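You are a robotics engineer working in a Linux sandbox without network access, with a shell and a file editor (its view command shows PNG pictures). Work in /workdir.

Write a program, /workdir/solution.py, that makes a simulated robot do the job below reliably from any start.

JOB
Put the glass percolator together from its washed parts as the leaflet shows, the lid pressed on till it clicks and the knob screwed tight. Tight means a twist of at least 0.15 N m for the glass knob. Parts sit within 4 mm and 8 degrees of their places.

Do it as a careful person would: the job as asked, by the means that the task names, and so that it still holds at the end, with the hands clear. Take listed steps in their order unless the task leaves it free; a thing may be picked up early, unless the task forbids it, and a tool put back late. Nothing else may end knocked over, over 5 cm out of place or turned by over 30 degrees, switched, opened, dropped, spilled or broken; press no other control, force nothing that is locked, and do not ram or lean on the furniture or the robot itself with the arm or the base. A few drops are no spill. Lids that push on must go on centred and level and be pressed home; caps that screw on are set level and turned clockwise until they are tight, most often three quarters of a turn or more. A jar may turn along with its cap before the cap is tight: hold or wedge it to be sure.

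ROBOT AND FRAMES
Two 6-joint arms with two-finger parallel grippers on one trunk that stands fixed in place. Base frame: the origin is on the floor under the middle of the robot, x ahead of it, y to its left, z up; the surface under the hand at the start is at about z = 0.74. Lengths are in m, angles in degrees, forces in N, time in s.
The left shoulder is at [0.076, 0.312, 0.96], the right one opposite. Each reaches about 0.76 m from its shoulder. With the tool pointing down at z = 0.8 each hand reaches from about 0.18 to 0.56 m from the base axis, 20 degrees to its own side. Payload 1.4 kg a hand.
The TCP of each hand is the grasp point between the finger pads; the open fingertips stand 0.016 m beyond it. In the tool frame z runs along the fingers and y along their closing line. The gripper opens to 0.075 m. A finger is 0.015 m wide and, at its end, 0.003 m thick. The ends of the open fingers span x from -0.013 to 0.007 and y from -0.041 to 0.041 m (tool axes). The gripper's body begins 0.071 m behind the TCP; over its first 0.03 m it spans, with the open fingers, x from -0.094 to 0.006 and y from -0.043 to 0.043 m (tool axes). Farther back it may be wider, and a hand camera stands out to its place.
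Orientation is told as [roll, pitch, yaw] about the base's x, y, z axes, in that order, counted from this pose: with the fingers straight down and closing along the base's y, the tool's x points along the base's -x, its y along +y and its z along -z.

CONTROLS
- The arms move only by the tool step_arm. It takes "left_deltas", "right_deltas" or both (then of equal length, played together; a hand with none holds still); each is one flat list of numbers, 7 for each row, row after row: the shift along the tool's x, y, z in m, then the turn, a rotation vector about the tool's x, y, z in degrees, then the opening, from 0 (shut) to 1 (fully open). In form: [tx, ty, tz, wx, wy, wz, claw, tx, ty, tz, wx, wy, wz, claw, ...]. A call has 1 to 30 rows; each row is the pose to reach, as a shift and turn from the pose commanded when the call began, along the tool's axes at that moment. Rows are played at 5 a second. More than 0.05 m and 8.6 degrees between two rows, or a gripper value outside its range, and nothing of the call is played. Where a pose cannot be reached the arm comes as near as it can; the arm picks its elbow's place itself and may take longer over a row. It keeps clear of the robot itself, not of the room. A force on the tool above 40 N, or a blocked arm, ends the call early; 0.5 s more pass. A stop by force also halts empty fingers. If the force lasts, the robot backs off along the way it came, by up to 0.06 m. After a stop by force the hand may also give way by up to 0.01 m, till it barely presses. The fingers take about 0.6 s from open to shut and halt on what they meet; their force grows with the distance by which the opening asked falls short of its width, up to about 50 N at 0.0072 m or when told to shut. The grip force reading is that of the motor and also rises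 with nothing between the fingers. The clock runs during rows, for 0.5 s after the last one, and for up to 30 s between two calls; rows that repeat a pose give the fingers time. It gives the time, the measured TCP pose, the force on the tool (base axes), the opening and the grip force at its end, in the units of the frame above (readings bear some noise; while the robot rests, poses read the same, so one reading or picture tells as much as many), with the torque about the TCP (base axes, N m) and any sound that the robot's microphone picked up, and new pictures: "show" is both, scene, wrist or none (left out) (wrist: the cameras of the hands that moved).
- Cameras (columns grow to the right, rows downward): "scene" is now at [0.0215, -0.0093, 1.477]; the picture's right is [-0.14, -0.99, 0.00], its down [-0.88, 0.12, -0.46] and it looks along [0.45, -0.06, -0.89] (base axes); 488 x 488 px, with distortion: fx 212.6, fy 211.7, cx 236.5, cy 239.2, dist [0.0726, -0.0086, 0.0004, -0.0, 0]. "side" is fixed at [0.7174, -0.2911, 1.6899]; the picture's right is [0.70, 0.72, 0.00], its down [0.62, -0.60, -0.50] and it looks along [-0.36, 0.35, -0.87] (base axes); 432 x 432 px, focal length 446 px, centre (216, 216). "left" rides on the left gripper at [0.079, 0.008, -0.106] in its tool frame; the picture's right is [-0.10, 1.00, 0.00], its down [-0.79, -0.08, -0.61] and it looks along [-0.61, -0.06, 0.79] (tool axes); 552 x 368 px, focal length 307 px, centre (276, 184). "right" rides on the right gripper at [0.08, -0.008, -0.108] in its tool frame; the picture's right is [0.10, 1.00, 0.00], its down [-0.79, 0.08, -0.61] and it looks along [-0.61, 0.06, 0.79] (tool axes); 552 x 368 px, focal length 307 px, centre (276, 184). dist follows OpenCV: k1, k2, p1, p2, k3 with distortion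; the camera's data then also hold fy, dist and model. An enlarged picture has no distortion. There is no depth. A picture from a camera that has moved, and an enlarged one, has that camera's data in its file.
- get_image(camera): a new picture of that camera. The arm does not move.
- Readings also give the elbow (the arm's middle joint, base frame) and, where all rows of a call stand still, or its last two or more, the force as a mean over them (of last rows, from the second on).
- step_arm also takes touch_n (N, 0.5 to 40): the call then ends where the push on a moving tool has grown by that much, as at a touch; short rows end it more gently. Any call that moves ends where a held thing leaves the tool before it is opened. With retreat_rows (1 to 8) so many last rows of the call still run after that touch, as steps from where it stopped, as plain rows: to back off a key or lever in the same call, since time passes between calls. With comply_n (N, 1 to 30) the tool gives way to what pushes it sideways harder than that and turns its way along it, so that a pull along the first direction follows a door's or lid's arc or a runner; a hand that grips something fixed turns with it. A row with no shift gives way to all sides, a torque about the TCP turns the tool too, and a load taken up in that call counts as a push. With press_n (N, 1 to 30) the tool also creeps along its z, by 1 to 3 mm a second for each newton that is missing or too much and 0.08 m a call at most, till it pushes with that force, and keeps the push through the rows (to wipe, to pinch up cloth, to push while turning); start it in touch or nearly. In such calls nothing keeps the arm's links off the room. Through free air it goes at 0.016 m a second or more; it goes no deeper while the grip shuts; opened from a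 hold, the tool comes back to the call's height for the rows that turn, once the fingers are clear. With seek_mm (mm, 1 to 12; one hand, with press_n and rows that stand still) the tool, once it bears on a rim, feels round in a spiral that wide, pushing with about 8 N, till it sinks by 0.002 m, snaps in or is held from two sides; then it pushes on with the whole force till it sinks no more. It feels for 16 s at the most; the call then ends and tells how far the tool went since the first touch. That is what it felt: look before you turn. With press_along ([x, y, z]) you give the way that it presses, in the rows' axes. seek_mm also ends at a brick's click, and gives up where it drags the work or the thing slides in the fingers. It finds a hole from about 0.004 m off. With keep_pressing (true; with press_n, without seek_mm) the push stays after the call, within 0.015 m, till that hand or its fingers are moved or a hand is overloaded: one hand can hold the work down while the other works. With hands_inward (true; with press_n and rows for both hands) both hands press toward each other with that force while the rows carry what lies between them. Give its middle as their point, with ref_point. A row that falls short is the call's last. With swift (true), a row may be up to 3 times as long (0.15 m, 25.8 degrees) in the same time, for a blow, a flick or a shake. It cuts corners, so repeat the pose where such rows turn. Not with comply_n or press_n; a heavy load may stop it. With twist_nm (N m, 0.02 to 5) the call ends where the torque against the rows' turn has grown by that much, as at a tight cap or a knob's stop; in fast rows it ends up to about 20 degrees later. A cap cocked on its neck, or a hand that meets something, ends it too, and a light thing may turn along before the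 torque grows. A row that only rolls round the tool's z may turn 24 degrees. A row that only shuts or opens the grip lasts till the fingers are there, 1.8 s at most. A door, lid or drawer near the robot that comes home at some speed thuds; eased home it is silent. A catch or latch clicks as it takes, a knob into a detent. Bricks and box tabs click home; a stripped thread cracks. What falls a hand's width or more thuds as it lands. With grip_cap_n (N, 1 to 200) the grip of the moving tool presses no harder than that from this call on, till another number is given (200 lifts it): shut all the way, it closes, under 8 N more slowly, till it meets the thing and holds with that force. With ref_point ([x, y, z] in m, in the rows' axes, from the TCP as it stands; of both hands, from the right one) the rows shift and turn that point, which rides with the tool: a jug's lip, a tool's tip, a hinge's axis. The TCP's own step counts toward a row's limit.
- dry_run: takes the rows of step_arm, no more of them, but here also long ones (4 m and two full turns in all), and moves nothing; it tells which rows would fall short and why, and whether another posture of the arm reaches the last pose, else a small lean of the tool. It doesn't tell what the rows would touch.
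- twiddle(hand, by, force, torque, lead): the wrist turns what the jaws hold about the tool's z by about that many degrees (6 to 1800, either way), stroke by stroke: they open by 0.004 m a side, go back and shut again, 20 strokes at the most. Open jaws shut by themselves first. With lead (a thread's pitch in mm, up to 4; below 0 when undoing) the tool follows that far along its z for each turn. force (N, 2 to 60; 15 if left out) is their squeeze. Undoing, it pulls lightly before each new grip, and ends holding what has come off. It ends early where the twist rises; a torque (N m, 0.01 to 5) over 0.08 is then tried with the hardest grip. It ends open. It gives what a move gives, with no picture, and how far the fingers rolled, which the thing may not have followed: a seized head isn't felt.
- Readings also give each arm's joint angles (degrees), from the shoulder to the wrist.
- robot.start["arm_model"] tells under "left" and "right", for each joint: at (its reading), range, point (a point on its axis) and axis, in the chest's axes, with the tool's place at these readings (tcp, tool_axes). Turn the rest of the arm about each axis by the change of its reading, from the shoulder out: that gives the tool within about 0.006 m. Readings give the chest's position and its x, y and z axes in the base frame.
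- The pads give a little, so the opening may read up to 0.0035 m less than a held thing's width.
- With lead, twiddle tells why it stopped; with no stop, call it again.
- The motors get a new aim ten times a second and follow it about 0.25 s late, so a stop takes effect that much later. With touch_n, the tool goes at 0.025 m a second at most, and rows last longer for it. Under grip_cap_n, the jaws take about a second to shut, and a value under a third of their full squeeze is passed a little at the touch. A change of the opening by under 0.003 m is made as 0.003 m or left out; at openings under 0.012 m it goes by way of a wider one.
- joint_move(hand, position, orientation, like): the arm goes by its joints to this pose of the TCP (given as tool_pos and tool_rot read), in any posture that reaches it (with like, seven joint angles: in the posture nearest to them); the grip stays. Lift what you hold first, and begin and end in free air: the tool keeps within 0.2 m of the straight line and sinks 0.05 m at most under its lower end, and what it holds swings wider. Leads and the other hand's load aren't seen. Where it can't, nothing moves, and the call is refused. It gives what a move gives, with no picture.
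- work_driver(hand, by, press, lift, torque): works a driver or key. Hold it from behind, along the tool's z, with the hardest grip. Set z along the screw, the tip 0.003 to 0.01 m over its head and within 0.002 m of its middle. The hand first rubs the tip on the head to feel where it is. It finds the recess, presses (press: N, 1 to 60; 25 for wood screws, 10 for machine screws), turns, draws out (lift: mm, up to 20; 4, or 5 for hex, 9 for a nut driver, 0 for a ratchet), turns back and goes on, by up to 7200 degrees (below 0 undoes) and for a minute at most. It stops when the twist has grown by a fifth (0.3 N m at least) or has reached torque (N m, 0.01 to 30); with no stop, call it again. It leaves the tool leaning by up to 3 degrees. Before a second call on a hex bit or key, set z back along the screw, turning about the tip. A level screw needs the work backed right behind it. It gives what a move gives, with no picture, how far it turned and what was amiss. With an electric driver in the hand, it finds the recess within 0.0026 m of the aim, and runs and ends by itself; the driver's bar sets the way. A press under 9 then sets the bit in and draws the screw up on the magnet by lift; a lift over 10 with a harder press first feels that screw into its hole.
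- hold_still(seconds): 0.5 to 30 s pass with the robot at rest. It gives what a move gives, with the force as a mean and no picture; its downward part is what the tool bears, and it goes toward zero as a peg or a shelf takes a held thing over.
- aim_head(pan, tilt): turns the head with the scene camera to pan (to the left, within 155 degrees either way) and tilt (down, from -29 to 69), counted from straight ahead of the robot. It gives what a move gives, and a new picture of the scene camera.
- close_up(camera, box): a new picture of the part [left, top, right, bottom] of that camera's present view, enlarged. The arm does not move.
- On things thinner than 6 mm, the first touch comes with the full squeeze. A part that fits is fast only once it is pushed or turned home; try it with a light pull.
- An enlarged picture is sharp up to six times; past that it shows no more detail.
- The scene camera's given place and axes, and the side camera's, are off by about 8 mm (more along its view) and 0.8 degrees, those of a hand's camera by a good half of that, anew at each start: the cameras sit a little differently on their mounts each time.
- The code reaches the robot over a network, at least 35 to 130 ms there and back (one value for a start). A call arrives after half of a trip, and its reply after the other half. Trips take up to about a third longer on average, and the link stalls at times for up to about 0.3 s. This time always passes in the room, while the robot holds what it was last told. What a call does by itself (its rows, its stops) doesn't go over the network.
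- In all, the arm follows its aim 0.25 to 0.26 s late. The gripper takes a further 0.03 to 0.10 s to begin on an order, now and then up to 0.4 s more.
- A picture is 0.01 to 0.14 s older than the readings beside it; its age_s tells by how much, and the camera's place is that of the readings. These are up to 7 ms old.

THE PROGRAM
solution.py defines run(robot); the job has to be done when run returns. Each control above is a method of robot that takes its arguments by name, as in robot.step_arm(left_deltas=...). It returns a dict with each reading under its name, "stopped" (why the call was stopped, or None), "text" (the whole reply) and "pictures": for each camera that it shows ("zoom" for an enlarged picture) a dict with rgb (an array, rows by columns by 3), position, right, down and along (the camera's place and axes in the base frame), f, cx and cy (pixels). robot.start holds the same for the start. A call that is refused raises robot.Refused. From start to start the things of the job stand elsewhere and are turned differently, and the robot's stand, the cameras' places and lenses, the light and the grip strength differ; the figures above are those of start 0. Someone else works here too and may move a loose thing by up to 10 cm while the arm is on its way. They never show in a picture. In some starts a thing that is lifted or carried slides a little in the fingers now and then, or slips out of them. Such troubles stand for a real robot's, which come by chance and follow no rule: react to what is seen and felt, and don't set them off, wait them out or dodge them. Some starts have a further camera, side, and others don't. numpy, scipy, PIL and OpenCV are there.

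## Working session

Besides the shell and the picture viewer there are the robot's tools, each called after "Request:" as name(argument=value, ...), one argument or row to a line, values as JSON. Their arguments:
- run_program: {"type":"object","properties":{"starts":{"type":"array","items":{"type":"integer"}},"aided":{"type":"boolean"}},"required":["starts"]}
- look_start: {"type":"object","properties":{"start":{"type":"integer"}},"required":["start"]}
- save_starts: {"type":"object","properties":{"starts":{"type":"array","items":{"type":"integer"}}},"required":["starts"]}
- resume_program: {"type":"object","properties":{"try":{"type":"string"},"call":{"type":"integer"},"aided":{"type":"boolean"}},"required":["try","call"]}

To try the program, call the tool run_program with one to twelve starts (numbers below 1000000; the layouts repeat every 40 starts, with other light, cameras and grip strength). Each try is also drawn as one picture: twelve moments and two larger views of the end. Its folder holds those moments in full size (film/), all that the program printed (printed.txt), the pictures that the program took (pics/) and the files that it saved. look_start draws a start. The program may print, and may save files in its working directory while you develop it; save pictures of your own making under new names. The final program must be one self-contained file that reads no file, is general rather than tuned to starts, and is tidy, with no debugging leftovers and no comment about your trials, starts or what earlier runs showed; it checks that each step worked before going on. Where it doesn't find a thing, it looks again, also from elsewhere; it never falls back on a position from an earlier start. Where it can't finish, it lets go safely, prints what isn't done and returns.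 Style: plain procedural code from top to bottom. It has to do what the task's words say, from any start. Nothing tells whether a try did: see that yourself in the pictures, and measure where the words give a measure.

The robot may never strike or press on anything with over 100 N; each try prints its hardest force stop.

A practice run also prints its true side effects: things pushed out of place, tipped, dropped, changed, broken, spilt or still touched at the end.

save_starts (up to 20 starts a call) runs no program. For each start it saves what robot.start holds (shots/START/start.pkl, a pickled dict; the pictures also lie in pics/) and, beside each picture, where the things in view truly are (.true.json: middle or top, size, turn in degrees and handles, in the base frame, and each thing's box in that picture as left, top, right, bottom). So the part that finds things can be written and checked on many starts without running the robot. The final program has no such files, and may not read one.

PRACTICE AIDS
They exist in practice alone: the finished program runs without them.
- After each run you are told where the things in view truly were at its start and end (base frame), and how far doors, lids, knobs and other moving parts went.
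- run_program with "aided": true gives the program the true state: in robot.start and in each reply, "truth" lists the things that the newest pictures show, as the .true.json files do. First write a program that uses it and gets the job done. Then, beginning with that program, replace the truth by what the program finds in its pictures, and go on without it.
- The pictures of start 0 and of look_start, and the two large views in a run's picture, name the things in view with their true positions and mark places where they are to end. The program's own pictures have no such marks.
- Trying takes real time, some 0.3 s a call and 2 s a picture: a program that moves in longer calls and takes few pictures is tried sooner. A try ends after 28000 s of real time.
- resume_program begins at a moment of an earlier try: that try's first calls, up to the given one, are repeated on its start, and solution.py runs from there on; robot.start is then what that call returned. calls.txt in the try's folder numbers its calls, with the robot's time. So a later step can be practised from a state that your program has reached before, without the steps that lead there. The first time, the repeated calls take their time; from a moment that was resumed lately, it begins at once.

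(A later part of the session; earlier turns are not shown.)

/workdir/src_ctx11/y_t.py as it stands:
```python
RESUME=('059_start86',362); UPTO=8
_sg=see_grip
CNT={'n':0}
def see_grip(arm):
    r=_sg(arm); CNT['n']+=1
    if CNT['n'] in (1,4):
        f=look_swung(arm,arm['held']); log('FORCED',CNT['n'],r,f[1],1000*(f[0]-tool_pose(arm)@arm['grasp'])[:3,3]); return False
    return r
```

```bash
cd /workdir; cat src/g_pick.py
```

```text
# ---------------------------------------------------------------- taking a part

# The part's width where it is gripped, how high above its underside the fingertips go, and the squeeze in N.
GRIP = {STEM: (0.0078, 0.095, 30), SPRING: (0.013, 0.004, 10), COLLAR: (0.020, 0.0015, 20), BASKET: (0.0124, 0.024, 30),
        FILTER: (0.021, 0.006, 20), PLATE: (0.0176, 0.004, 20), LID: (0.028, 0.0195, 40), RING: (0.0045, -0.005, 12),
        KNOB: (0.038, 0.004, 30)}
# The share of its edges that a hand's camera has to find for the part to count as seen.
GOOD = {POT: 0.42, STEM: 0.3, SPRING: 0.25, COLLAR: 0.45, BASKET: 0.45, FILTER: 0.55, PLATE: 0.45, LID: 0.45,
        RING: 0.55, KNOB: 0.35}
# For a part that has tipped over: the tilts at which it rests, where along its axis it is gripped and its width there,
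# and from how far askew it falls into the next better rest.
TIPPED = {STEM: ((100,), 0.095, 0.0078, 22), SPRING: ((90,), 0.009, 0.013, 15), COLLAR: ((90,), 0.0045, 0.020, 45),
          BASKET: ((90, 180), 0.018, 0.060, 28), FILTER: ((131, 180), 0.001, 0.053, 65),
          PLATE: ((148, 180), 0.001, 0.059, 72), RING: ((24, 90), 0, 0.0045, 90), KNOB: ((90, 180), 0.010, 0.038, 25)}
PAD, TIP = np.array([-0.001, 0, 0.011]), FINGER_OUTLINE[2] * [1, 0, 1] / 1000
RING_WALL, SHUT = 0.0174, 0.0015
POT_BODY = np.array([[0.046, 0], [0.046, 0.13], [0, 0.13]])
YAWS = np.arange(-105, 106, 15.0)


def standing(pose):
    return pose[2, 2] > 0.8


def heart(name):
    """The point on the part's axis round which the most of it lies."""
    return UP * min(SIZE[name][1] / 2, 0.018)


def lowest(name, rot):
    """How far the part reaches down from its origin when it is turned like this."""
    profile = MODELS[name]["profile"] if name != SPRING else np.array([[0.0065, 0], [0.0065, 0.018]])
    return (profile @ [-np.hypot(*rot[:2, 2]), rot[2, 2]]).min()


def resting(name, at, yaw, tilt):
    """The pose of a part that rests with its heart over that point and its top tilted toward that yaw."""
    rot = Rotation.from_euler("yz", [tilt, yaw], degrees=True).as_matrix()
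    return frame(rot, at - np.r_[(rot @ heart(name))[:2], lowest(name, rot)])


def foot(name, pose, yaw=0.0):
    """The point that a grip of the part is reckoned from: the middle of its underside, if it stands."""
    ground = pose[2, 3] + lowest(name, pose[:3, :3])
    if name == RING:
        # On its blocks the ring has room beneath it. It is gripped a little inside of its wall's middle,
        # so that it can only tip toward the far side.
        wall = pose[2, 3] - RING_WALL * level(yaw - 90) @ pose[:3, 2]
        ground = -np.inf if ground > TABLE + 0.016 else ground - 0.0005
        return np.r_[(pose[:3, 3] + 0.001 * level(yaw + 90))[:2], max(wall, ground - GRIP[name][1])]
    if standing(pose) or name not in TIPPED:
        return pose[:3, 3]
    at = carry(pose, UP * TIPPED[name][1])
    return np.r_[at[:2], max(at[2] - 0.007, ground + 0.0015) - GRIP[name][1]]


def grip_pose(name, at, yaw, pitch):
    """The tool's pose that grips the part when it stands at that point."""
    rot = attitude(yaw, pitch)
    pos = at - rot @ (PAD + [0.002, RING_WALL, 0] if name == RING else PAD)
    pos[..., 2] = at[..., 2] + GRIP[name][1] - (rot[..., 2, :] @ FINGER_OUTLINE[1:3].T / 1000).min(-1)
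    return frame(rot, pos)


def wide_gap(name, stands=True):
    if stands:
        return GRIP[name][0] + (0.014 if name in (BASKET, RING) else 0.02)
    return min(TIPPED[name][2] + 0.02, FULL_GAP)


def stand_off(name, at):
    """From where the hand comes to a part: from above, and from the front where the part is close to the robot."""
    return UP * (0.06 if name == STEM else 0.045) + level(0) * np.clip(0.26 - at[..., :1], 0, 0.04)


def postures(world, arm, goals, away, gap, skip):
    """Joint angles for these tool poses, and a cost for each:
    it has to be reached, also so far away, with room round it."""
    shape, cost = goals.shape[:-2], np.full(goals.shape[:-2], np.inf)
    q, high = np.zeros(shape + (6,)), np.zeros(shape + (6,))
    ok = np.hypot(*np.moveaxis(carry(goals, np.array([[-0.044, 0, -0.17]]))[..., 0, :2] - arm["base"][:2], -1, 0)) < 0.6
    for poses, out in ((goals, q), (shifted(goals, away), high)):
        if ok.any():
            out[ok], miss = inverse(arm, poses[ok], None if out is q else q[ok])
            ok[ok] = miss < 0.001
    if ok.any():
        room = np.minimum(*(clearance(world, arm, each[ok], gap, None, skip) for each in (q, high)))
        straight = np.maximum(ELBOW[0] + 18 - np.minimum(q[ok][:, 2], high[ok][:, 2]), 0)
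        cost[ok] = np.abs(q[ok][:, 5]) / 100 + (straight / 9) ** 2 + crowding(room)
    return q, cost


def vantage(world, arm, goals, points, aside, gap):
    """Joint angles from which the hand's camera takes in these points and so much round them, with few of them
    behind the hand or the pot: for the first of these tool poses that will do, or for one that is farther back
    or leans less."""
    poses, cost = [], []
    for rank, goal in enumerate(goals):
        for back in (0, 0.025, 0.05, 0.08):
            for lean in (0, 10, 20):
                rot = turn(goal[:3, 1] * np.radians(lean)) @ goal[:3, :3]
                poses.append(frame(rot, goal[:3, 3] - back * np.cross(goal[:3, 1], UP)))
                cost.append(rank / len(goals) + back / 0.06 + lean / 15)
    q, miss = inverse(arm, np.array(poses))
    around = (points[:, None] + aside * level(np.arange(0, 360, 90))).reshape(-1, 3)
    own = [carry(arm["grasp"], MODELS[arm["held"]]["at"])] if arm["held"] else []
    hulls = [ConvexHull(corners).equations for corners in hand_bodies(gap) + own]
    for k, pose in enumerate(poses):
        uv = project(dict(arm["lens"], camera=pose @ arm["mount"]), around)[0]
        in_tool = carry(np.linalg.inv(pose), points)
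        hidden = np.any([behind_hull(planes, in_tool, arm["mount"][:3, 3]) for planes in hulls], 0)
        if POT in world["parts"]:
            pot = pot_axis(world)
            hidden |= behind_solid(POT_BODY, points - pot, carry(pose, arm["mount"][:3, 3]) - pot)
        outside = np.maximum(np.maximum(-uv, uv - arm["lens"]["size"]), 0).max()
        cost[k] += min(outside / 15, 20) + 12 * hidden.mean() ** 2
    cost += np.minimum(crowding(clearance(world, arm, q, gap, load(arm))), 50) + 1000 * (miss > 0.002)
    if cost.min() > 50:
        raise Trouble("the %s hand has no room to look" % arm["hand"])
    return q[cost.argmin()]


def spun(pose, angles):
    return [pose @ frame(turn(UP * np.radians(angle)), np.zeros(3)) for angle in angles]


def locate_spring(pose, pic, aside):
    """The spring's turns are all alike, so it fits nearly as well farther away and tilted: try such poses as well."""
    m = MODELS[SPRING]
    found = locate(m, spun(pose, range(0, 360, 30)), pic, aside, aside, spin=20)
    for _ in range(2):
        middle, axis = carry(found[0], heart(SPRING)), found[0][:3, 2]
        way = unit(middle - pic["camera"][:3, 3])
        deeper = np.linspace(-0.01, 0.01, 5)[:, None]
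        rots = turn(11 * deeper * np.sign(way @ axis) * unit(np.cross(way, axis)))
        guesses = frame(rots, middle + deeper * way - rots @ middle) @ found[0]
        best = locate(m, [each for guess in guesses for each in spun(guess, (-35, 0, 35))], pic, 0.002, 0, 16, spin=20)
        if best[1] < found[1] + 0.01:
            break
        found = best
    return found


def look(arm, name, pose, aside, solids=()):
    """Find the part near that pose in a new picture.
    Gives its pose, the share of it that was found, and the covariance."""
    m = MODELS[name]
    pic = snap(arm, carry(pose, m["at"][m["at"][:, 2] > 0.1] if name == POT else m["at"]), aside + 0.003)
    pic["solids"] = solids
    if name == SPRING:
        return locate_spring(pose, pic, aside)
    found = locate(m, [pose], pic, aside, aside)
    if aside > 0.01 and found[1] < GOOD[name] + 0.15:
        middle = carry(pose, m["at"].mean(0))
        rots = turn(level(np.arange(0, 360, 45)) * np.radians(4))
        again = locate(m, frame(rots, middle - rots @ middle) @ pose, pic, aside, aside, 8)
        return max(found, again, key=lambda x: x[1])
    # Of two fits that are about as good, the one that is nearer to what was expected is kept.
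    near = fit(m, pose, [pic], (0.01, 0.01, 0.01, 6, 6, 0.01), spans=(4, 3, 2, 2))
    return near if near[1] > found[1] - 0.05 else found


def look_tipped(arm, name, at, aside):
    """Find the part near that point in any of the ways in which it can rest. Upright is the likeliest."""
    pic, finds = snap(arm, at[None] + heart(name), aside + max(SIZE[name])), []
    yaws = range(0, 180 if name == SPRING else 360, 5 if name == STEM else 10)
    for tilt in (0, *TIPPED[name][0]):
        poses = [resting(name, at, yaw, tilt) for yaw in (yaws if tilt % 180 else [0])]
        if name == SPRING:
            poses = [each for pose in poses for each in spun(pose, (0, 90, 180, 270))]
        deep = 0 if tilt % 180 else 0.02
        pose, score, cov = locate(MODELS[name], poses, pic, aside, deep, 12, spin=30 if name == SPRING else 0.01)
        # Seen edge on, the rims of a part fit any straight line.
        finds.append((pose, min(score, 2 * least_found(MODELS[name], pose, pic)), cov))
    return max(finds, key=lambda x: x[1] + 0.03 * standing(x[0]))


def reach(arm, goal, **options):
    """Move the tool in a straight line to that pose, or as near to it as the joints allow."""
    now = tool_pose(arm)
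    share = np.linspace(0, 1, 2 + int(np.linalg.norm(goal[:3, 3] - now[:3, 3]) / 0.012))[1:, None]
    rots = turn(share * turn_of(goal[:3, :3] @ now[:3, :3].T)) @ now[:3, :3]
    line = frame(rots, now[:3, 3] + share * (goal[:3, 3] - now[:3, 3]))
    path, miss = inverse(arm, line, joints(arm), 1.0)
    if miss.max() > 0.015:
        raise Trouble("the %s hand does not reach so far" % arm["hand"])
    glide(arm, path, **options)


def rise(arm, by, **options):
    reach(arm, shifted(tool_pose(arm), UP * by), **options)


def settle(arm, point, goal, aside, deep):
    """Bring a point that rides with the tool to the goal, within so much aside and so much in height.
    It goes no deeper once the hand bears on something."""
    for _ in range(3):
        at = carry(tool_pose(arm), point)
        if arm["force"][2] > BEARING:
            goal = np.r_[goal[:2], max(goal[2], at[2] + 0.001)]
        if np.hypot(*(goal - at)[:2]) < aside and abs(goal[2] - at[2]) < deep:
            break
        tolerance = np.array([aside * 80, deep * 110, 9, aside * 150, 9, 9])
        creep(arm, way_to(arm, point, goal, [0, 1, 3]), tolerance)


def look_swung(arm, name):
    """Find the held part where it has swung round in the fingers. The ring can also roll round its own wall."""
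    m, angles = MODELS[name], np.radians(np.arange(-60, 61, 12))
    rots = turn([[roll, pitch, 0] for roll in (angles if name == RING else [0]) for pitch in angles])
    poses = tool_pose(arm) @ frame(rots, PAD - rots @ PAD) @ arm["grasp"]
    pic = snap(arm, carry(poses, m["at"][::20]).reshape(-1, 3), 0.005)
    return locate(m, poses, pic, 0.008, 0, 12, tilt=12, spin=20 if name == SPRING else 0.01)


def see_grip(arm):
    """See how the part lies in the fingers. Gives whether that is still about as it was gripped."""
    name, before = arm["held"], tool_pose(arm) @ arm["grasp"]
    if arm["opening"] < max(GRIP[name][0] * 0.6 - 0.002, SHUT):
        raise Trouble("the %s is not in the fingers" % name)
    found = look(arm, name, before, 0.004)
    if found[1] < GOOD[name] + 0.08:
        found = max(found, look(arm, name, before, 0.02), key=lambda x: x[1])
    if found[1] < GOOD[name] * 0.7:
        found = look_swung(arm, name)
        if found[1] < GOOD[name]:
            return False
    arm["grasp"] = np.linalg.inv(tool_pose(arm)) @ found[0]
    return angle_between(found[0][:3, 2], before[:3, 2]) < 18


def check_grip(arm):
    arm["slipped"] = not see_grip(arm)
    if arm["slipped"]:
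        raise Trouble("the %s has slipped in the fingers" % arm["held"])


def on_table(arm, name, pose):
    """A fit that puts the part well under the table's top has the wrong scale: bring it up along the line of sight."""
    under = TABLE - pose[2, 3] - lowest(name, pose[:3, :3])
    line = carry(pose, heart(name)) - carry(tool_pose(arm), arm["mount"][:3, 3])
    return shifted(pose, line * under / line[2]) if under > 0.011 else pose


def sight(world, arm, name):
    """Find the part from where the hand is about to take it, and note where it stands or lies."""
    pose, rough = world["parts"][name], name in world["rough"]
    aside = unsure(arm, pose[:3, 3]) + 0.008 * rough
    seen, score, cov = look(arm, name, pose, aside)
    may_lie = name in TIPPED and (rough or name == world["handled"] or not standing(pose))
    at, eye = carry(pose, heart(name)), carry(tool_pose(arm), arm["mount"][:3, 3])
    for window in (aside, 0.006) if may_lie and score < GOOD[name] + 0.22 else ():
        # First a wide look, then a close one at the best find.
        tipped = look_tipped(arm, name, np.r_[at[:2], rests_on(world, None, at)], window)
        seen, score, cov = tipped if tipped[1] > score + 0.03 else (seen, score, cov)
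        line = carry(seen, heart(name)) - eye
        at = eye + line * (at[2] - eye[2]) / line[2]
    if score < GOOD[name]:
        world["not at"].append((name, pose[:3, 3]))
        del world["parts"][name]
        distrust(arm)
        raise Trouble("the %s is not where it was" % name)
    if min(seen[2, 2], pose[2, 2]) > 0.98:
        seen = learn(arm, seen, cov, pose[:3, 3], 12 if rough else 3)
    world["parts"][name] = on_table(arm, name, seen)
    world["rough"].discard(name)
    return world["parts"][name]


def sight_again(arm, name, pose):
    """Find the part from close by. Near the robot its platform may hide half of it."""
    seen, score, _ = look(arm, name, pose, 0.006)
    if score < GOOD[name] + 0.15:
        wider = look(arm, name, pose, 0.015)
        seen, score, _ = wider if wider[1] > score + 0.03 else (seen, score, _)
    if score < GOOD[name] * (0.85 if pose[0, 3] > 0.24 else 0.5):
        raise Trouble("the %s is not under the hand" % name)
    # A weak fit that is far off is worth less than what was seen before.
    far = np.linalg.norm(carry(seen - pose, heart(name))) > 0.007
    return pose if far and score < GOOD[name] else on_table(arm, name, seen)


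def grip(arm, name, pose):
    """Shut the fingers on the part that is at this pose. They draw it to their middle."""
    set_gap(arm, 0, grip_cap_n=GRIP[name][2])
    send(arm, [arm["aim"]] * 3)
    grasp = np.linalg.inv(tool_pose(arm)) @ pose
    centring = RING_WALL * (name == RING) - carry(grasp, UP * (GRIP[name][1] + 0.006))[1]
    arm["held"], arm["grasp"] = name, shifted(grasp, [0, centring, 0])


def pick(world, arm, name, yaw, pitch):
    """Take the part and lift it. Gives False, with nothing touched, if it turns out to lie otherwise than was thought,
    or too far away."""
    before = world["parts"][name]
    at, gap = foot(name, before, yaw), wide_gap(name, standing(before))
    above = shifted(grip_pose(name, at, yaw, pitch), stand_off(name, at))
    points, wider = carry(before, MODELS[name]["at"][::9]), min(gap + 0.015, FULL_GAP)
    world["failed"].append((arm["hand"], yaw, pitch))
    travel(world, arm, vantage(world, arm, [above], points, unsure(arm, at) / 2, wider), wider)
    seen = sight(world, arm, name)
    if standing(seen) != standing(before) or not standing(seen) and angle_between(seen[:3, 2], before[:3, 2]) > 30:
        world["failed"].pop()
        return False
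    if 0.25 < np.hypot(*seen[:2, 2]) and not standing(seen):
        yaw += (heading(seen[:3, 2]) - yaw + 90) % 180 - 90
    goal = grip_pose(name, foot(name, seen, yaw), yaw, pitch)
    if inverse(arm, goal, joints(arm), 1.0)[1] > 0.002:
        return False
    above = shifted(goal, stand_off(name, at))
    if np.linalg.norm(above - tool_pose(arm)) > 0.2 or np.hypot(*(above - tool_pose(arm))[:2, 3]) > 0.015:
        reach(arm, above)
    for height in (SIZE[name][1] - GRIP[name][1] + 0.005 if standing(seen) else 0.02, 0):
        goal = shifted(grip_pose(name, foot(name, seen, yaw), yaw, pitch), UP * height)
        reach(arm, goal, gap=gap, pace=0.5, free=height > 0)
        if height == 0:
            settle(arm, PAD, carry(goal, PAD), 0.001, 0.003)
        seen = sight_again(arm, name, seen)
    goal = grip_pose(name, foot(name, seen, yaw), yaw, pitch)
    settle(arm, PAD, carry(goal, PAD), 0.001 if name == RING else 0.0015, 0.0015)
    grip(arm, name, seen)
    del world["parts"][name]
    world["not at"], world["over pot"], world["handled"] = [], None, name
    rise(arm, 0.015, pace=0.5)
    reach(arm, shifted(goal, stand_off(name, at)))
    arm["slipped"] = not see_grip(arm)
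    world["failed"] = world["failed"][-1:] if arm["slipped"] else []
    return True


def let_go(arm, gap):
    set_gap(arm, gap)
    arm["held"], arm["slipped"] = None, False


def put_down(world, arm, at, yaw, pitch):
    """Set the held part on the table at that point."""
    name, rot = arm["held"], attitude(yaw, pitch)
    axis = rot @ arm["grasp"][:3, 2]
    if abs(axis[2]) > 0.8:
        askew = turn_of(swing(axis, UP * np.sign(axis[2])))
        rot = turn(askew * min(1, np.radians(5) / np.linalg.norm(askew))) @ rot
    held = frame(rot, np.zeros(3)) @ arm["grasp"]
    low = min(held[2, 3] + lowest(name, held[:3, :3]), (FINGER_OUTLINE @ rot[2]).min() / 1000)
    goal = frame(rot, at - np.r_[carry(held, heart(name))[:2], low])
    travel(world, arm, inverse(arm, shifted(goal, UP * 0.03))[0])
    reach(arm, shifted(goal, UP * -0.003), pace=0.3, free=False)
    note("down", name)
    held = tool_pose(arm) @ arm["grasp"]
    let_go(arm, min(arm["opening"] + (0.014 if name in (BASKET, RING) else 0.02), FULL_GAP))
    tilt = min(angle_between(held[:3, 2], way) for way in ((UP, -UP) if name in (SPRING, COLLAR) else (UP,)))
    rest = 0 if name not in TIPPED or tilt < TIPPED[name][3] + 10 else TIPPED[name][0][0]
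    world["parts"][name] = resting(name, np.r_[carry(held, heart(name))[:2], TABLE], heading(held[:3, 2]), rest)
    world["rough"].add(name)
    world["over pot"] = None
    rise(arm, max(0.04, TABLE + max(SIZE[name]) + 0.035 - tool_pose(arm)[2, 3]), pace=0.5)
```

```bash
cd /workdir; cat src/h_place.py src/i_knob.py
```

```text
# ---------------------------------------------------------------- setting a part in its place

STEM_TOP, NECK_TOP = 0.146, 0.157
# Heights above the table: of what the part has to go over, and of its underside when it is let go and when seated.
PLACE = {STEM: (0.132, 0.005, 0.004), SPRING: (STEM_TOP, 0.075, 0.062), COLLAR: (STEM_TOP, 0.083, 0.080),
         BASKET: (STEM_TOP, 0.092, 0.089), FILTER: (STEM_TOP, 0.098, 0.091), PLATE: (STEM_TOP, 0.127, 0.125),
         LID: (STEM_TOP, 0.127, 0.125), RING: (0.163, 0.161, 0.143), KNOB: (NECK_TOP, 0.1535, 0.147)}
# These have room at first, and have to be lined up only at this height:
# with the pot's floor, the basket's tube and the pot's rim.
NARROWS = {STEM: 0.03, FILTER: 0.125, LID: SIZE[POT][1]}
THREADED = (SPRING, COLLAR, BASKET, FILTER, PLATE)
HOVER, RING_BIAS, RING_FORK = 0.007, 0.001, 0.0315
# How the ring may catch on the lid's neck: its tilt, and how far it hangs out to its low side.
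RING_SLANTS = (15, 0), (23, 0), (31, 0.002), (33, 0.008), (34, 0.0135)


def release_height(name, pitch):
    """How low the part can be brought before it is let go, without the fingers meeting the pot's rim."""
    loose = PLACE[name][1]
    if name in (LID, RING, KNOB):
        return loose
    sections = np.array([FINGER_BODIES[0][4:], FINGER_WAIST, FINGER_BODIES[1][4:5] + FINGER_BODIES[1][6:]])
    corners = both_fingers(sections, GRIP[name][0] + 0.008)[0]
    edges = np.vstack([np.linspace(corners[0, 1], corners[1, 1]), np.linspace(corners[1, 1], corners[2, 1]),
                       np.linspace(corners[0, 3], corners[1, 3]), np.linspace(corners[1, 3], corners[2, 3])])
    points = carry(grip_pose(name, np.array([0, 0, loose]), 0, pitch), edges / 1000)
    return loose + max(0, 0.134 - points[np.hypot(*points[:, :2].T) > 0.04, 2].min())


def best_place(world, arm, name, pitch):
    """The best yaw to set the part into the pot with, and its cost."""
    pot = pot_axis(world)
    yaws = heading(pot - arm["base"]) + YAWS
    entry, loose = PLACE[name][0], release_height(name, pitch)
    goals = grip_pose(name, pot + UP * loose, yaws, pitch)
    cost = postures(world, arm, goals, UP * (entry + 0.025 - loose), GRIP[name][0] + 0.006, (POT, name))[1]
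    return yaws[cost.argmin()], cost.min()


def stack_solids(world, names):
    """These parts as things that hide what is behind them, as far as they are in the pot. The spring hides nothing."""
    poses = {POT: np.eye(4), **world["stack"]}
    return [(MODELS[name]["profile"], world["parts"][POT] @ pose) for name, pose in poses.items()
            if name in names and name != SPRING]


def held_solid(arm):
    if arm["held"] in (None, SPRING):
        return []
    return [(MODELS[arm["held"]]["profile"], tool_pose(arm) @ arm["grasp"])]


def see_pot(world, arm, aside):
    """Find the pot in the hand's camera by its rim, or by its lid once that is on."""
    known, lift = world["parts"][POT], UP * PLACE[LID][2]
    name = LID if LID in world["stack"] else POT
    solids = held_solid(arm) + stack_solids(world, (RING, KNOB))
    for window in (aside, aside + 0.012):
        seen, score, cov = look(arm, name, shifted(known, lift) if name == LID else known, window, solids)
        if score > GOOD[name]:
            break
    else:
        distrust(arm)
        raise Trouble("the pot is not where it was")
    lever = np.eye(6)
    if name == POT:
        lever[:3, 3:] = np.cross(np.eye(3), -lift)
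        seen = seen @ upright(lift)
    if aside > 0.01:
        seen = learn(arm, seen, lever @ cov @ lever.T, known[:3, 3] + lift)
    world["parts"][POT] = frame(known[:3, :3], seen[:3, 3] - lift)


def come_to_pot(world, arm, goals, gap=None):
    """Move to one of these tool poses, or near it, and find the pot from there."""
    top = pot_axis(world, SIZE[POT][1])
    rim = top + SIZE[POT][0] * level(np.arange(0, 360, 15))
    travel(world, arm, vantage(world, arm, goals, rim, unsure(arm, top) / 2, gap or arm["opening"]), gap)
    if arm["held"]:
        check_grip(arm)
    see_pot(world, arm, unsure(arm, top))


def see_stacked(world, arm, name, slack, above=0.0):
    """Measure how a part stands in the pot: in its seat, or up to so much above it.
    Gives the share of it that was found."""
    pot, m = world["parts"][POT], MODELS[name]
    pose = pot @ world["stack"][name]
    points = carry(pose, m["at"][m["at"][:, 2] > 0.1] if name == STEM else m["at"])
    pic = snap(arm, np.vstack([points, points + UP * above]), 0.006)
    pic["solids"] = stack_solids(world, set(SIZE) - {name}) + held_solid(arm)
    guesses = [pose] + [shifted(pose, pic["camera"][:3, :2] @ shift * project(pic, pose[:3, 3])[1] / pic["f"])
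                        for _, shift in slide(m, pose, pic, 40)]
    guesses += [shifted(pose, UP * height) for height in np.arange(0.004, above, 0.004)]
    guesses = [each for guess in guesses for each in spun(guess, (0, 90, 180, 270) if name == SPRING else (0,))]
    prior = pot @ upright(UP * PLACE[name][2]) if above == 0 else None
    pose, score, _ = max((fit(m, guess, [pic], slack, prior) for guess in guesses), key=lambda x: x[1])
    if score > 0.2:
        world["stack"][name] = np.linalg.inv(pot) @ pose
    return score


def see_stem(world, arm):
    return see_stacked(world, arm, STEM, (0.001, 0.001, 0.0004, 0.7, 0.7, 0.01))


def check_seat(world, arm, name, yaw, pitch):
    """See whether a part has slid down the stem to its seat. One that hangs above it is taken hold of, to be set anew.
    Gives whether it was to be seen."""
    seat, slack = PLACE[name][2], (0.0015, 0.0015, 0.004, 3, 3, 20 if name == SPRING else 0.01)
    score = see_stacked(world, arm, name, slack, STEM_TOP - seat + 0.004)
    pose = world["parts"][POT] @ world["stack"][name]
    hangs = world["stack"][name][2, 3] > max(seat + 0.004, release_height(name, pitch) - 0.003)
    if hangs and score > GOOD[name] + 0.1 * (name == SPRING):
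        goal = grip_pose(name, pose[:3, 3], yaw, pitch)
        reach(arm, frame(goal[:3, :3], np.r_[goal[:2, 3], tool_pose(arm)[2, 3]]), gap=GRIP[name][0] + 0.008, pace=0.5)
        reach(arm, goal, pace=0.3, free=False)
        grip(arm, name, pose)
        del world["stack"][name]
        raise Trouble("the %s hangs above its seat" % name)
    world["stack"][name] = upright(UP * seat)
    return score > GOOD[name]


def target(world, name, height):
    """The point at that height on the axis that the part has to follow, and the way of that axis."""
    guide = world["parts"][POT] @ (world["stack"][STEM] if name in THREADED else np.eye(4))
    return carry(guide, UP * (world["parts"][POT][2, 3] + height - guide[2, 3])), guide[:3, 2]


def hold_at(arm, at, axis, yaw):
    """The tool's pose that holds the part's underside at that point, along that axis."""
    if arm["held"] == RING:
        axis = turn(level(yaw) * np.radians(-4)) @ axis
    held = tool_pose(arm) @ arm["grasp"]
    rot = swing(held[:3, 2], axis) @ tool_pose(arm)[:3, :3]
    rot = turn(axis * np.radians((yaw - heading(rot[:, 1]) + 270) % 360 - 180)) @ rot
    return frame(rot, at - rot @ arm["grasp"][:3, 3])


def line_up(world, arm, name, yaw, entry):
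    """Bring the part over its place, so that a turn of the shoulder alone will thread it on at that height."""
    enough = {STEM: 0.002, LID: 0.0008, KNOB: 0.0009}.get(name, 0.0006)
    reach(arm, hold_at(arm, *target(world, name, entry + HOVER), yaw), pace=0.5)
    for _ in range(10):
        if name != STEM:
            # Deep in the pot, the stem is seen through glass, which bends its outline.
            check_grip(arm)
        see_pot(world, arm, 0.005)
        at, axis = target(world, name, entry)
        if name == RING:
            # Squeezed at its wall and seen at a slant, the ring looks nearer than it is.
            at = at - RING_BIAS * level(yaw)
        held = tool_pose(arm) @ arm["grasp"]
        step = way_to(arm, arm["grasp"][:3, 3], at, [0, 1, 3])
        miss = np.abs(step[[0, 3]] * [0.0075, 0.0043]).max()
        note("line", name, step=step[[0, 1, 3]], miss=miss * 1000, q=arm["q"])
        if held[2, 3] < at[2] + 0.002 or angle_between(held[:3, 2], axis) > (8 if name == RING else 3.5):
            rise(arm, 0.012, pace=0.5)
            reach(arm, hold_at(arm, *target(world, name, entry + HOVER), yaw), pace=0.3)
        elif miss < enough:
            return
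        else:
            creep(arm, step * [1, 0, 1, 1, 1, 1], np.array([0.04, 9, 9, 0.09, 9, 9]))
    if miss > enough + 0.001:
        raise Trouble("the %s cannot be lined up" % name)


def height_of(world, arm):
    """How high the held part's underside is above the pot's."""
    return (tool_pose(arm) @ arm["grasp"])[2, 3] - world["parts"][POT][2, 3]


def sink(world, arm, height):
    """Lower the held part to that height by the shoulder alone, pressing with a few newtons at most.
    Gives whether it got there."""
    start = arm["q"] + arm["sag"]
    name = arm["held"]
    step = way_to(arm, arm["grasp"][:3, 3], target(world, name, height)[0], [0, 1, 3])[1]
    shoulder = np.eye(6)[1]
    for lead in (0.7, 1.0, 1.3, 1.6):
        aims = [start + shoulder * (lead * arm["friction"][1] + share * step) for share in (0.3, 0.6, 0.8, 1, 1, 1)]
        send(arm, aims[0 if lead < 1 else 3:])
        if height_of(world, arm) < height + 0.002:
            break
    send(arm, [arm["q"] + arm["sag"]])
    return height_of(world, arm) < height + 0.003


def press_lid(arm):
    """Press the lid down, harder step by step, till it clicks."""
    middle = carry(arm["grasp"], UP * 0.025)
    for force in (6, 10, 14, 17, 20, 23, 26, 29):
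        press(arm, middle, force)
        if "snap" in arm["heard"] or "click" in arm["heard"]:
            break
    press(arm, middle, 0)
    note("pressed", LID, force=force)
    if "snap" not in arm["heard"] and "click" not in arm["heard"]:
        raise Trouble("the lid does not click")


def see_knob(world, arm):
    """How far the knob stands above its seat, or None where it does not stand level on the lid."""
    score = see_stacked(world, arm, KNOB, (0.001, 0.001, 0.004, 4, 4, 0.01), 0.01)
    knob, world["stack"][KNOB] = world["stack"][KNOB], upright(UP * PLACE[KNOB][2])
    return knob[2, 3] - PLACE[KNOB][2] if score > GOOD[KNOB] and angle_between(knob[:3, 2], UP) < 8 else None


def see_ring(world, arm):
    """Find the ring flat on the lid or caught aslant on its neck. Gives its pose from the pot's foot, along the
    base's axes, and the share of it that was found."""
    pot, m = pot_axis(world), MODELS[RING]
    pic = snap(arm, pot[None] + UP * 0.15, 0.036)
    pic["solids"] = stack_solids(world, set(SIZE) - {RING})
    flat = fit(m, upright(pot + UP * PLACE[RING][2]), [pic], (0.0015, 0.0015, 0.0008, 1.5, 1.5, 0.01))
    guesses = [frame(turn(level(way + 90) * np.radians(tilt)), pot + UP * 0.1517 + aside * level(way))
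               for way in range(0, 360, 20) for tilt, aside in RING_SLANTS]
    caught = max([fit(m, guess, [pic], (0.002, 0.002, 0.004, 6, 6, 0.01)) for guess in guesses]
                 + [locate(m, guesses, pic, 0.006, 0, 12)], key=lambda x: x[1])
    note("ring", RING, flat=flat[1], caught=caught[1], at=(caught[0][:3, 3] - pot) * 1000, tilt_=np.degrees(caught[0][:2, 2]))
    pose, score, _ = flat if flat[1] > caught[1] - 0.05 else caught
    return shifted(pose, -pot), score


def turn_across(world, arm, way, gap):
    """Turn the hand above the lid so that its fingers close along that way, as nearly as they can.
    Gives the tool's turn."""
    pot = pot_axis(world)
    yaws, pitches = heading(pot - arm["base"]) + YAWS, PLACE_PITCHES[:, None]
    rots = attitude(yaws, pitches)
    q, cost = postures(world, arm, frame(rots, pot + UP * 0.18 - rots @ TIP), UP * -0.035, gap, (POT,))
    cost += 8 * (level(yaws) @ way) ** 2 + slant_cost(pitches)
    if cost.min() == np.inf:
        raise Trouble("the hand has no room above the lid")
    best = np.unravel_index(cost.argmin(), cost.shape)
    travel(world, arm, q[best], gap)
    see_pot(world, arm, 0.008)
    return rots[best]


def push_ring(world, arm, high):
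    """Push the ring down the neck with a fingertip on either side of it, beginning on its highest point."""
    out = unit(high * [1, 1, 0])
    rot = turn_across(world, arm, out, RING_FORK)
    pot = pot_axis(world)
    start = pot + out * min(high @ out - RING_WALL + 0.001, 0) + UP * (max(high[2], NECK_TOP) + 0.004)
    reach(arm, frame(rot, start - rot @ TIP), pace=0.5)
    see_pot(world, arm, 0.004)
    start, pot = start + pot_axis(world) - pot, pot_axis(world)
    settle(arm, TIP, start, 0.0007, 0.003)
    if np.hypot(*(start - pot)[:2]) > 0.001:
        reach(arm, frame(rot, pot + UP * (NECK_TOP + 0.001) - rot @ TIP), pace=0.3, free=False)
        settle(arm, TIP, pot + UP * (NECK_TOP + 0.001), 0.0007, 0.003)
    note("fork", RING, off=1000 * (carry(tool_pose(arm), TIP) - pot), askew=np.degrees(np.arccos(abs(rot[:, 1] @ out))))
    reach(arm, frame(rot, pot + UP * 0.146 - rot @ TIP), pace=0.3, free=False)
    note("forked", RING, off=1000 * (carry(tool_pose(arm), TIP) - pot))
    rise(arm, 0.025, pace=0.5)


def take_ring(world, arm, ring, high):
    """Take the ring by the highest point of its wall."""
    rot = turn_across(world, arm, unit(ring[:3, 2] * [1, 1, 0]), wide_gap(RING))
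    pot = pot_axis(world)
    at = pot + np.r_[high[:2], max(high[2] - 0.006, NECK_TOP + 0.001)]
    for height in (0.01, 0):
        reach(arm, frame(rot, at + UP * height - rot @ TIP), pace=0.3)
        settle(arm, TIP, at + UP * height, 0.001, 0.001 + height)
    set_gap(arm, 0, grip_cap_n=GRIP[RING][2])
    arm["held"], arm["grasp"] = RING, np.linalg.inv(tool_pose(arm)) @ shifted(ring, pot)


def seat_ring(world, arm, yaw, pitch):
    """See to it that the ring lies flat on the lid. Gives whether it is on the lid at all."""
    for _ in range(6):
        for aside in (0, 35, -35):
            rot = attitude(yaw + aside, pitch)
            travel(world, arm, inverse(arm, frame(rot, pot_axis(world, 0.19) - rot @ TIP))[0], 0.05)
            see_pot(world, arm, 0.005)
            ring, score = see_ring(world, arm)
            if score > 0.4:
                break
        else:
            return False
        if ring[2, 3] < PLACE[RING][2] + 0.002:
            return True
        high = carry(ring, UP * SIZE[RING][1]) + RING_WALL * unit(UP - ring[:3, 2] * ring[2, 2] + 1e-9)
        if np.hypot(*ring[:2, 3]) > 0.005:
            take_ring(world, arm, ring, high)
            raise Trouble("the ring hangs beside the lid's neck")
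        push_ring(world, arm, high)
    raise Trouble("the ring does not go down")


def held_pitch(arm):
    """The hand's pitch when the part that it holds is upright."""
    return np.degrees(np.arctan2(arm["grasp"][0, 2], -arm["grasp"][2, 2]))


def viewpoint(world, arm, name):
    """The yaw and pitch at which this hand works best on the part in the pot."""
    places = [best_place(world, arm, name, pitch) for pitch in PLACE_PITCHES]
    k = (np.array(places)[:, 1] + slant_cost(PLACE_PITCHES)).argmin()
    return places[k][0], PLACE_PITCHES[k]


def in_place(world, arm, name):
    """See with the hand, which is above the pot, whether the part is where it belongs."""
    if name == STEM:
        return see_stem(world, arm) > 0.25
    if name == KNOB:
        return see_knob(world, arm) is not None
    yaw, pitch = viewpoint(world, arm, name)
    return seat_ring(world, arm, yaw, pitch) if name == RING else check_seat(world, arm, name, yaw, pitch)


def place(world, arm, name):
    """Set the held part in its place and let it go."""
    world["over pot"], pitch = name, held_pitch(arm)
    yaw = best_place(world, arm, name, pitch)[0]
    entry, loose, seat = PLACE[name][0], release_height(name, pitch), PLACE[name][2]
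    aside = level(yaw + 90) * (SIZE[name][0] + 0.015) * (1 if arm["hand"] == "left" else -1)
    above = pot_axis(world, entry + 0.025)
    come_to_pot(world, arm, [hold_at(arm, above + side * aside, UP, yaw) for side in (1, -1, 0)])
    if name in THREADED:
        see_stem(world, arm)
    above = target(world, name, entry + 0.02)
    reach(arm, hold_at(arm, *above, yaw), pace=0.7)
    if name in NARROWS:
        check_grip(arm)
        settle(arm, arm["grasp"][:3, 3], above[0], 0.0015, 0.01)
        entry = NARROWS[name]
    if name == RING:
        # The finger inside the ring comes down on the lid's neck.
        fingertip = carry(tool_pose(arm), FINGER_OUTLINE / 1000)[:, 2].min()
        loose = NECK_TOP + max((tool_pose(arm) @ arm["grasp"])[2, 3] - fingertip, -0.001)
        entry = loose + 0.001
    line_up(world, arm, name, yaw, entry)
    arm["heard"] = ""
    entered = sink(world, arm, max(entry - 0.006, loose))
    note("entered", name, ok=entered)
    if entered and loose < entry - 0.006:
        reach(arm, hold_at(arm, *target(world, name, loose), yaw), pace=0.3, free=False)
    note("lowered", name)
    if not entered or height_of(world, arm) > loose + 0.015:
        raise Trouble("the %s does not go on" % name)
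    if name == LID:
        press_lid(arm)
    let_go(arm, GRIP[name][0] + 0.008)
    world["stack"][name] = upright(UP * seat)
    rise(arm, 0.03 + max(STEM_TOP - loose - GRIP[name][1], 0), pace=0.5)
    note("released", name)
    see_pot(world, arm, 0.004)
    if name in THREADED:
        see_stem(world, arm)
        check_seat(world, arm, name, yaw, pitch)
    elif name != LID and not in_place(world, arm, name):
        del world["stack"][name]
        raise Trouble("the %s is not in its place" % name)


# ---------------------------------------------------------------- screwing the knob tight

TIGHT, MOST_TURN = 0.15, 1700
LIGHT_PRESS, HARD_PRESS = 16, 27


def twist(arm, by, force):
    """Turn the held knob clockwise about the vertical while pressing on it. Gives the torque that this took."""
    start, middle = tool_pose(arm), carry(arm["grasp"], UP * 0.01)
    centre = carry(start, middle)
    turns = turn(np.outer(np.radians(np.linspace(0, by, 4)[1:]), -UP))
    shove(arm, frame(turns, centre - turns @ centre) @ start, middle, force)
    now, reply = tool_pose(arm), arm["reply"]
    lever = now[:3, 3] - carry(now, middle)
    return (reply[arm["hand"] + "_torque"] + np.cross(lever, reply.get(arm["hand"] + "_mean force", arm["force"])))[2]


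def grip_knob(world, arm, yaw, pitch):
    """Turn the open hand round the knob to that yaw and grip it."""
    height = PLACE[KNOB][1] - 0.002
    now = heading(tool_pose(arm)[:3, 1]) - 90
    yaws = np.linspace(yaw + (now - yaw + 180) % 360 - 180, yaw, 8)
    poses = grip_pose(KNOB, pot_axis(world, height + 0.003), yaws, pitch)
    glide(arm, inverse(arm, poses, joints(arm), 1.0)[0], pace=0.8)
    see_pot(world, arm, 0.006)
    at = pot_axis(world, height)
    settle(arm, PAD, carry(grip_pose(KNOB, at, yaw, pitch), PAD), 0.001, 0.0012)
    set_gap(arm, 0, grip_cap_n=200)
    send(arm, [arm["aim"]] * 2)
    if arm["opening"] < GRIP[KNOB][0] - 0.007:
        raise Trouble("the knob is not in the fingers")
    arm["grasp"] = np.linalg.inv(tool_pose(arm)) @ upright(at)


def best_stroke(world):
    """The arm and pitch that turn the knob best, and the yaws between which they can.
    An arm that has begun goes on, since only it knows what the loose knob feels like."""
    at, strokes = pot_axis(world, PLACE[KNOB][1]), []
    for arm in [arm for arm in world["arms"].values() if len(arm["idle"]) > 4] or world["arms"].values():
        yaws = heading(at - arm["base"]) + YAWS
        for pitch in (-10, -16, -22, -28, -34):
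            cost = postures(world, arm, grip_pose(KNOB, at, yaws, pitch), UP * 0.02, wide_gap(KNOB), (POT, KNOB))[1]
            cost += retry_cost(world, arm, yaws, pitch)
            strokes += [(cost[k:k + steps + 1].max() + 6 / steps - pitch / 20, arm, pitch, yaws[k + steps], yaws[k])
                        for steps in (8, 6, 4, 2) for k in range(len(yaws) - steps)]
    best = min(strokes, key=lambda x: x[0])
    if best[0] == np.inf:
        raise Trouble("the hand has no room to turn the knob")
    return best[1:]


def stroke(arm, by, idle, stiff):
    """Turn the knob by up to so much, step by step, and note the torque of each step as idle or as stiff.
    While the knob is stiff it is pressed hard, so that lid and pot stay put. Gives True once it is tight."""
    force = 0
    while by > 0:
        want, step = (HARD_PRESS, 6.0) if stiff else (LIGHT_PRESS, 12.0)
        if force != want:
            force = want
            press(arm, PAD, force)
        torque = twist(arm, step, force)
        extra = torque - np.median(idle) if len(idle) > 4 else 0.0
        note("twist", KNOB, by=by, torque=torque, extra=extra, force=force)
        by -= step
        if extra > 0.08:
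            stiff.append(extra)
        else:
            idle.append(torque)
            stiff.clear()
        if len(stiff) > 3 and np.mean(stiff[-3:]) > TIGHT + 0.05:
            return True
        if len(stiff) > 9 and np.mean(np.sort(stiff)[-4:]) > TIGHT:
            return True
    return False


def screw_knob(world):
    """Run the knob down stroke by stroke till it is tight."""
    arm, pitch, first, last = best_stroke(world)
    note("stroke", KNOB, left=arm["hand"] == "left", pitch=pitch, first=first, last=last)
    world["failed"].append((arm["hand"], (first + last) / 2, pitch))
    park(world, arm["other"])
    at = pot_axis(world, PLACE[KNOB][1])
    come_to_pot(world, arm, [grip_pose(KNOB, at + UP * 0.035, (first + last) / 2, pitch)], wide_gap(KNOB))
    for height in (0.035, 0.004):
        reach(arm, grip_pose(KNOB, pot_axis(world, PLACE[KNOB][1] + height), (first + last) / 2, pitch), pace=0.5)
    idle, stiff, tight = arm["idle"], arm["stiff"], False
    for _ in range(int(MOST_TURN / (first - last))):
        grip_knob(world, arm, first, pitch)
        tight = stroke(arm, first - last, idle, stiff)
        press(arm, PAD, 0)
        set_gap(arm, wide_gap(KNOB))
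        if tight or len(stiff) > 30:
            break
    rise(arm, 0.035, pace=0.5)
    if not tight:
        raise Trouble("the knob does not get tight")
    see_pot(world, arm, 0.006)
    above = see_knob(world, arm)
    note("tight", KNOB)
    if above is not None and above > 0.002:
        stiff.clear()
        raise Trouble("the knob is stiff before it is down")
```

```bash
cd /workdir; cp -r src src_ctx13; cat dev/ed.py; cat src/y_t.py; cat dev/t9.py | head -50; dev/lg.sh 069_start99 170 | head -70
```

```text
def sub(f,a,b,n=1):
    s=open('/workdir/src/'+f).read(); assert s.count(a)>=1,(f,a); assert n==0 or s.count(a)==1,('many',f,a); open('/workdir/src/'+f,'w').write(s.replace(a,b))
def fn(f,name,new):
    """replace a top-level function"""
    import re
    s=open('/workdir/src/'+f).read(); m=re.search(r'^def %s\(.*?(?=^\S|\Z)'%name,s,re.S|re.M); assert m,(f,name)
    tail='\n\n\n' if m.end()<len(s) else '\n'
    open('/workdir/src/'+f,'w').write(s[:m.start()]+(new.strip('\n')+tail if new.strip() else '')+s[m.end():])
RESUME=('068_start99',8); UPTO=1
def FIX(w,robot):
    for a in w['arms'].values(): note_reading(a,robot.start); a['aim']=a['q']; a['gap']=a['opening']
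    w['handled']=STEM; robot.n=38
from t5 import *
import time
for f in ['again2','again8','hand1','hand7','hand8']:
    d=pickle.load(open('/workdir/runs/068_start99/%s.pkl'%f,'rb')); tiles,TR=d[:2]
    pic=from_above(tiles,*d[2:]); w={'arms':{},'stack':{},'not at':[]}
    if len(d)==2: w["boxes"] = standing_things(pic); board = find_board(pic)
    w['board']=board; w["parts"], taken = find_parts(w, pic, loose_parts(w))
    t=time.time(); print(f,[k.split()[1] for k in w['parts']], np.round(island_pixels(w,pic,taken,STEM))); p=guess_pose(w,pic,taken,STEM); print(time.time()-t, None if p is None else (p[:3,3]*1000,p[:3,2]))
    if p is not None: print(fit(MODELS[STEM],p,[pic])[1],least_found(MODELS[STEM],p,pic))
print(TR[STEM])
  51 route stem cost=12.23 left=1.0 yaw=5.52 pitch=-34.0 goal=[  0.28   0.45   0.74  95.52 -34.  ]
  tipped pump stem s0.40 at [574.85 236.34 766.9 ] axis [ 0.98  0.11 -0.14]
  tipped pump stem s0.36 at [575.47 236.18 766.32] axis [ 0.98  0.11 -0.14]
  81 picked stem grasp=[ 72.28   0.09 -53.97] open=6.7 pitch=-131.25 roll=-0.57 true-pot [183.95 229.37] z 21 tilt 100 | bel [129.61 216.04  84.66] F [-1. -1. -1.]
  84 down stem  true-pot [-185.05  494.37] z -35 tilt 100 | bel [-161.76  419.35   21.92] F [-2. -1.  1.]
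  86 route stem cost=4.23 left=1.0 yaw=94.93 pitch=36.0 goal=[  0.37   0.48   0.74  30.12 -46.  ]
  tipped pump stem s0.48 at [271.94 430.56 761.08] axis [-0.08  0.98 -0.16]
  tipped pump stem s0.53 at [272.05 430.22 759.88] axis [-0.08  0.98 -0.16]
  111 picked stem grasp=[85.16 -0.28 50.63] open=7.0 pitch=-64.54 roll=0.05 true-pot [-184.05  496.37] z 22 tilt 100 | bel [-164.85  421.07   79.79] F [-0. -0. -1.]
  115 down stem  true-pot [-78.05 477.37] z -3 tilt 13 | bel [-74.44 466.31   3.49] F [-1. -1.  1.]
  117 route stem cost=0.43 left=1.0 yaw=30.17 pitch=-28.0 goal=0.0
  132 picked stem grasp=[48.06 -0.1  99.04] open=6.7 pitch=-27.98 roll=0.09 true-pot [-93.05 468.37] z 59 tilt 0 | bel [-71.67 463.79  59.42] F [-0.  0. -1.]
  154 entered stem ok=1.0 true-pot [-1.05  0.37] z 26 tilt 1 | bel [-2.01 -1.   26.31] F [-0.  1.  0.]
  156 lowered stem  true-pot [-1.05  0.37] z 7 tilt 0 | bel [-0.66 -1.3   5.84] F [-0.  1. -0.]
  159 released stem  true-pot [1.95 0.37] z 4 tilt 0 F [ 2. -2. -0.]
PRINT 161 giving up: upto
PRINT 164 not done: basket spring, brass collar, coffee basket, mesh filter, spreader plate, pot lid, sealing ring, glass knob
PRINT 165 END 155s [('stem', 4, 0), ('spring', 0, 0), ('collar', 0, 0), ('basket', 0, 0), ('filter', 0, 0), ('plate', 0, 0), ('lid', 0, 0), ('ring', 20, 0), ('knob', 0, 0
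peak MB 389
```

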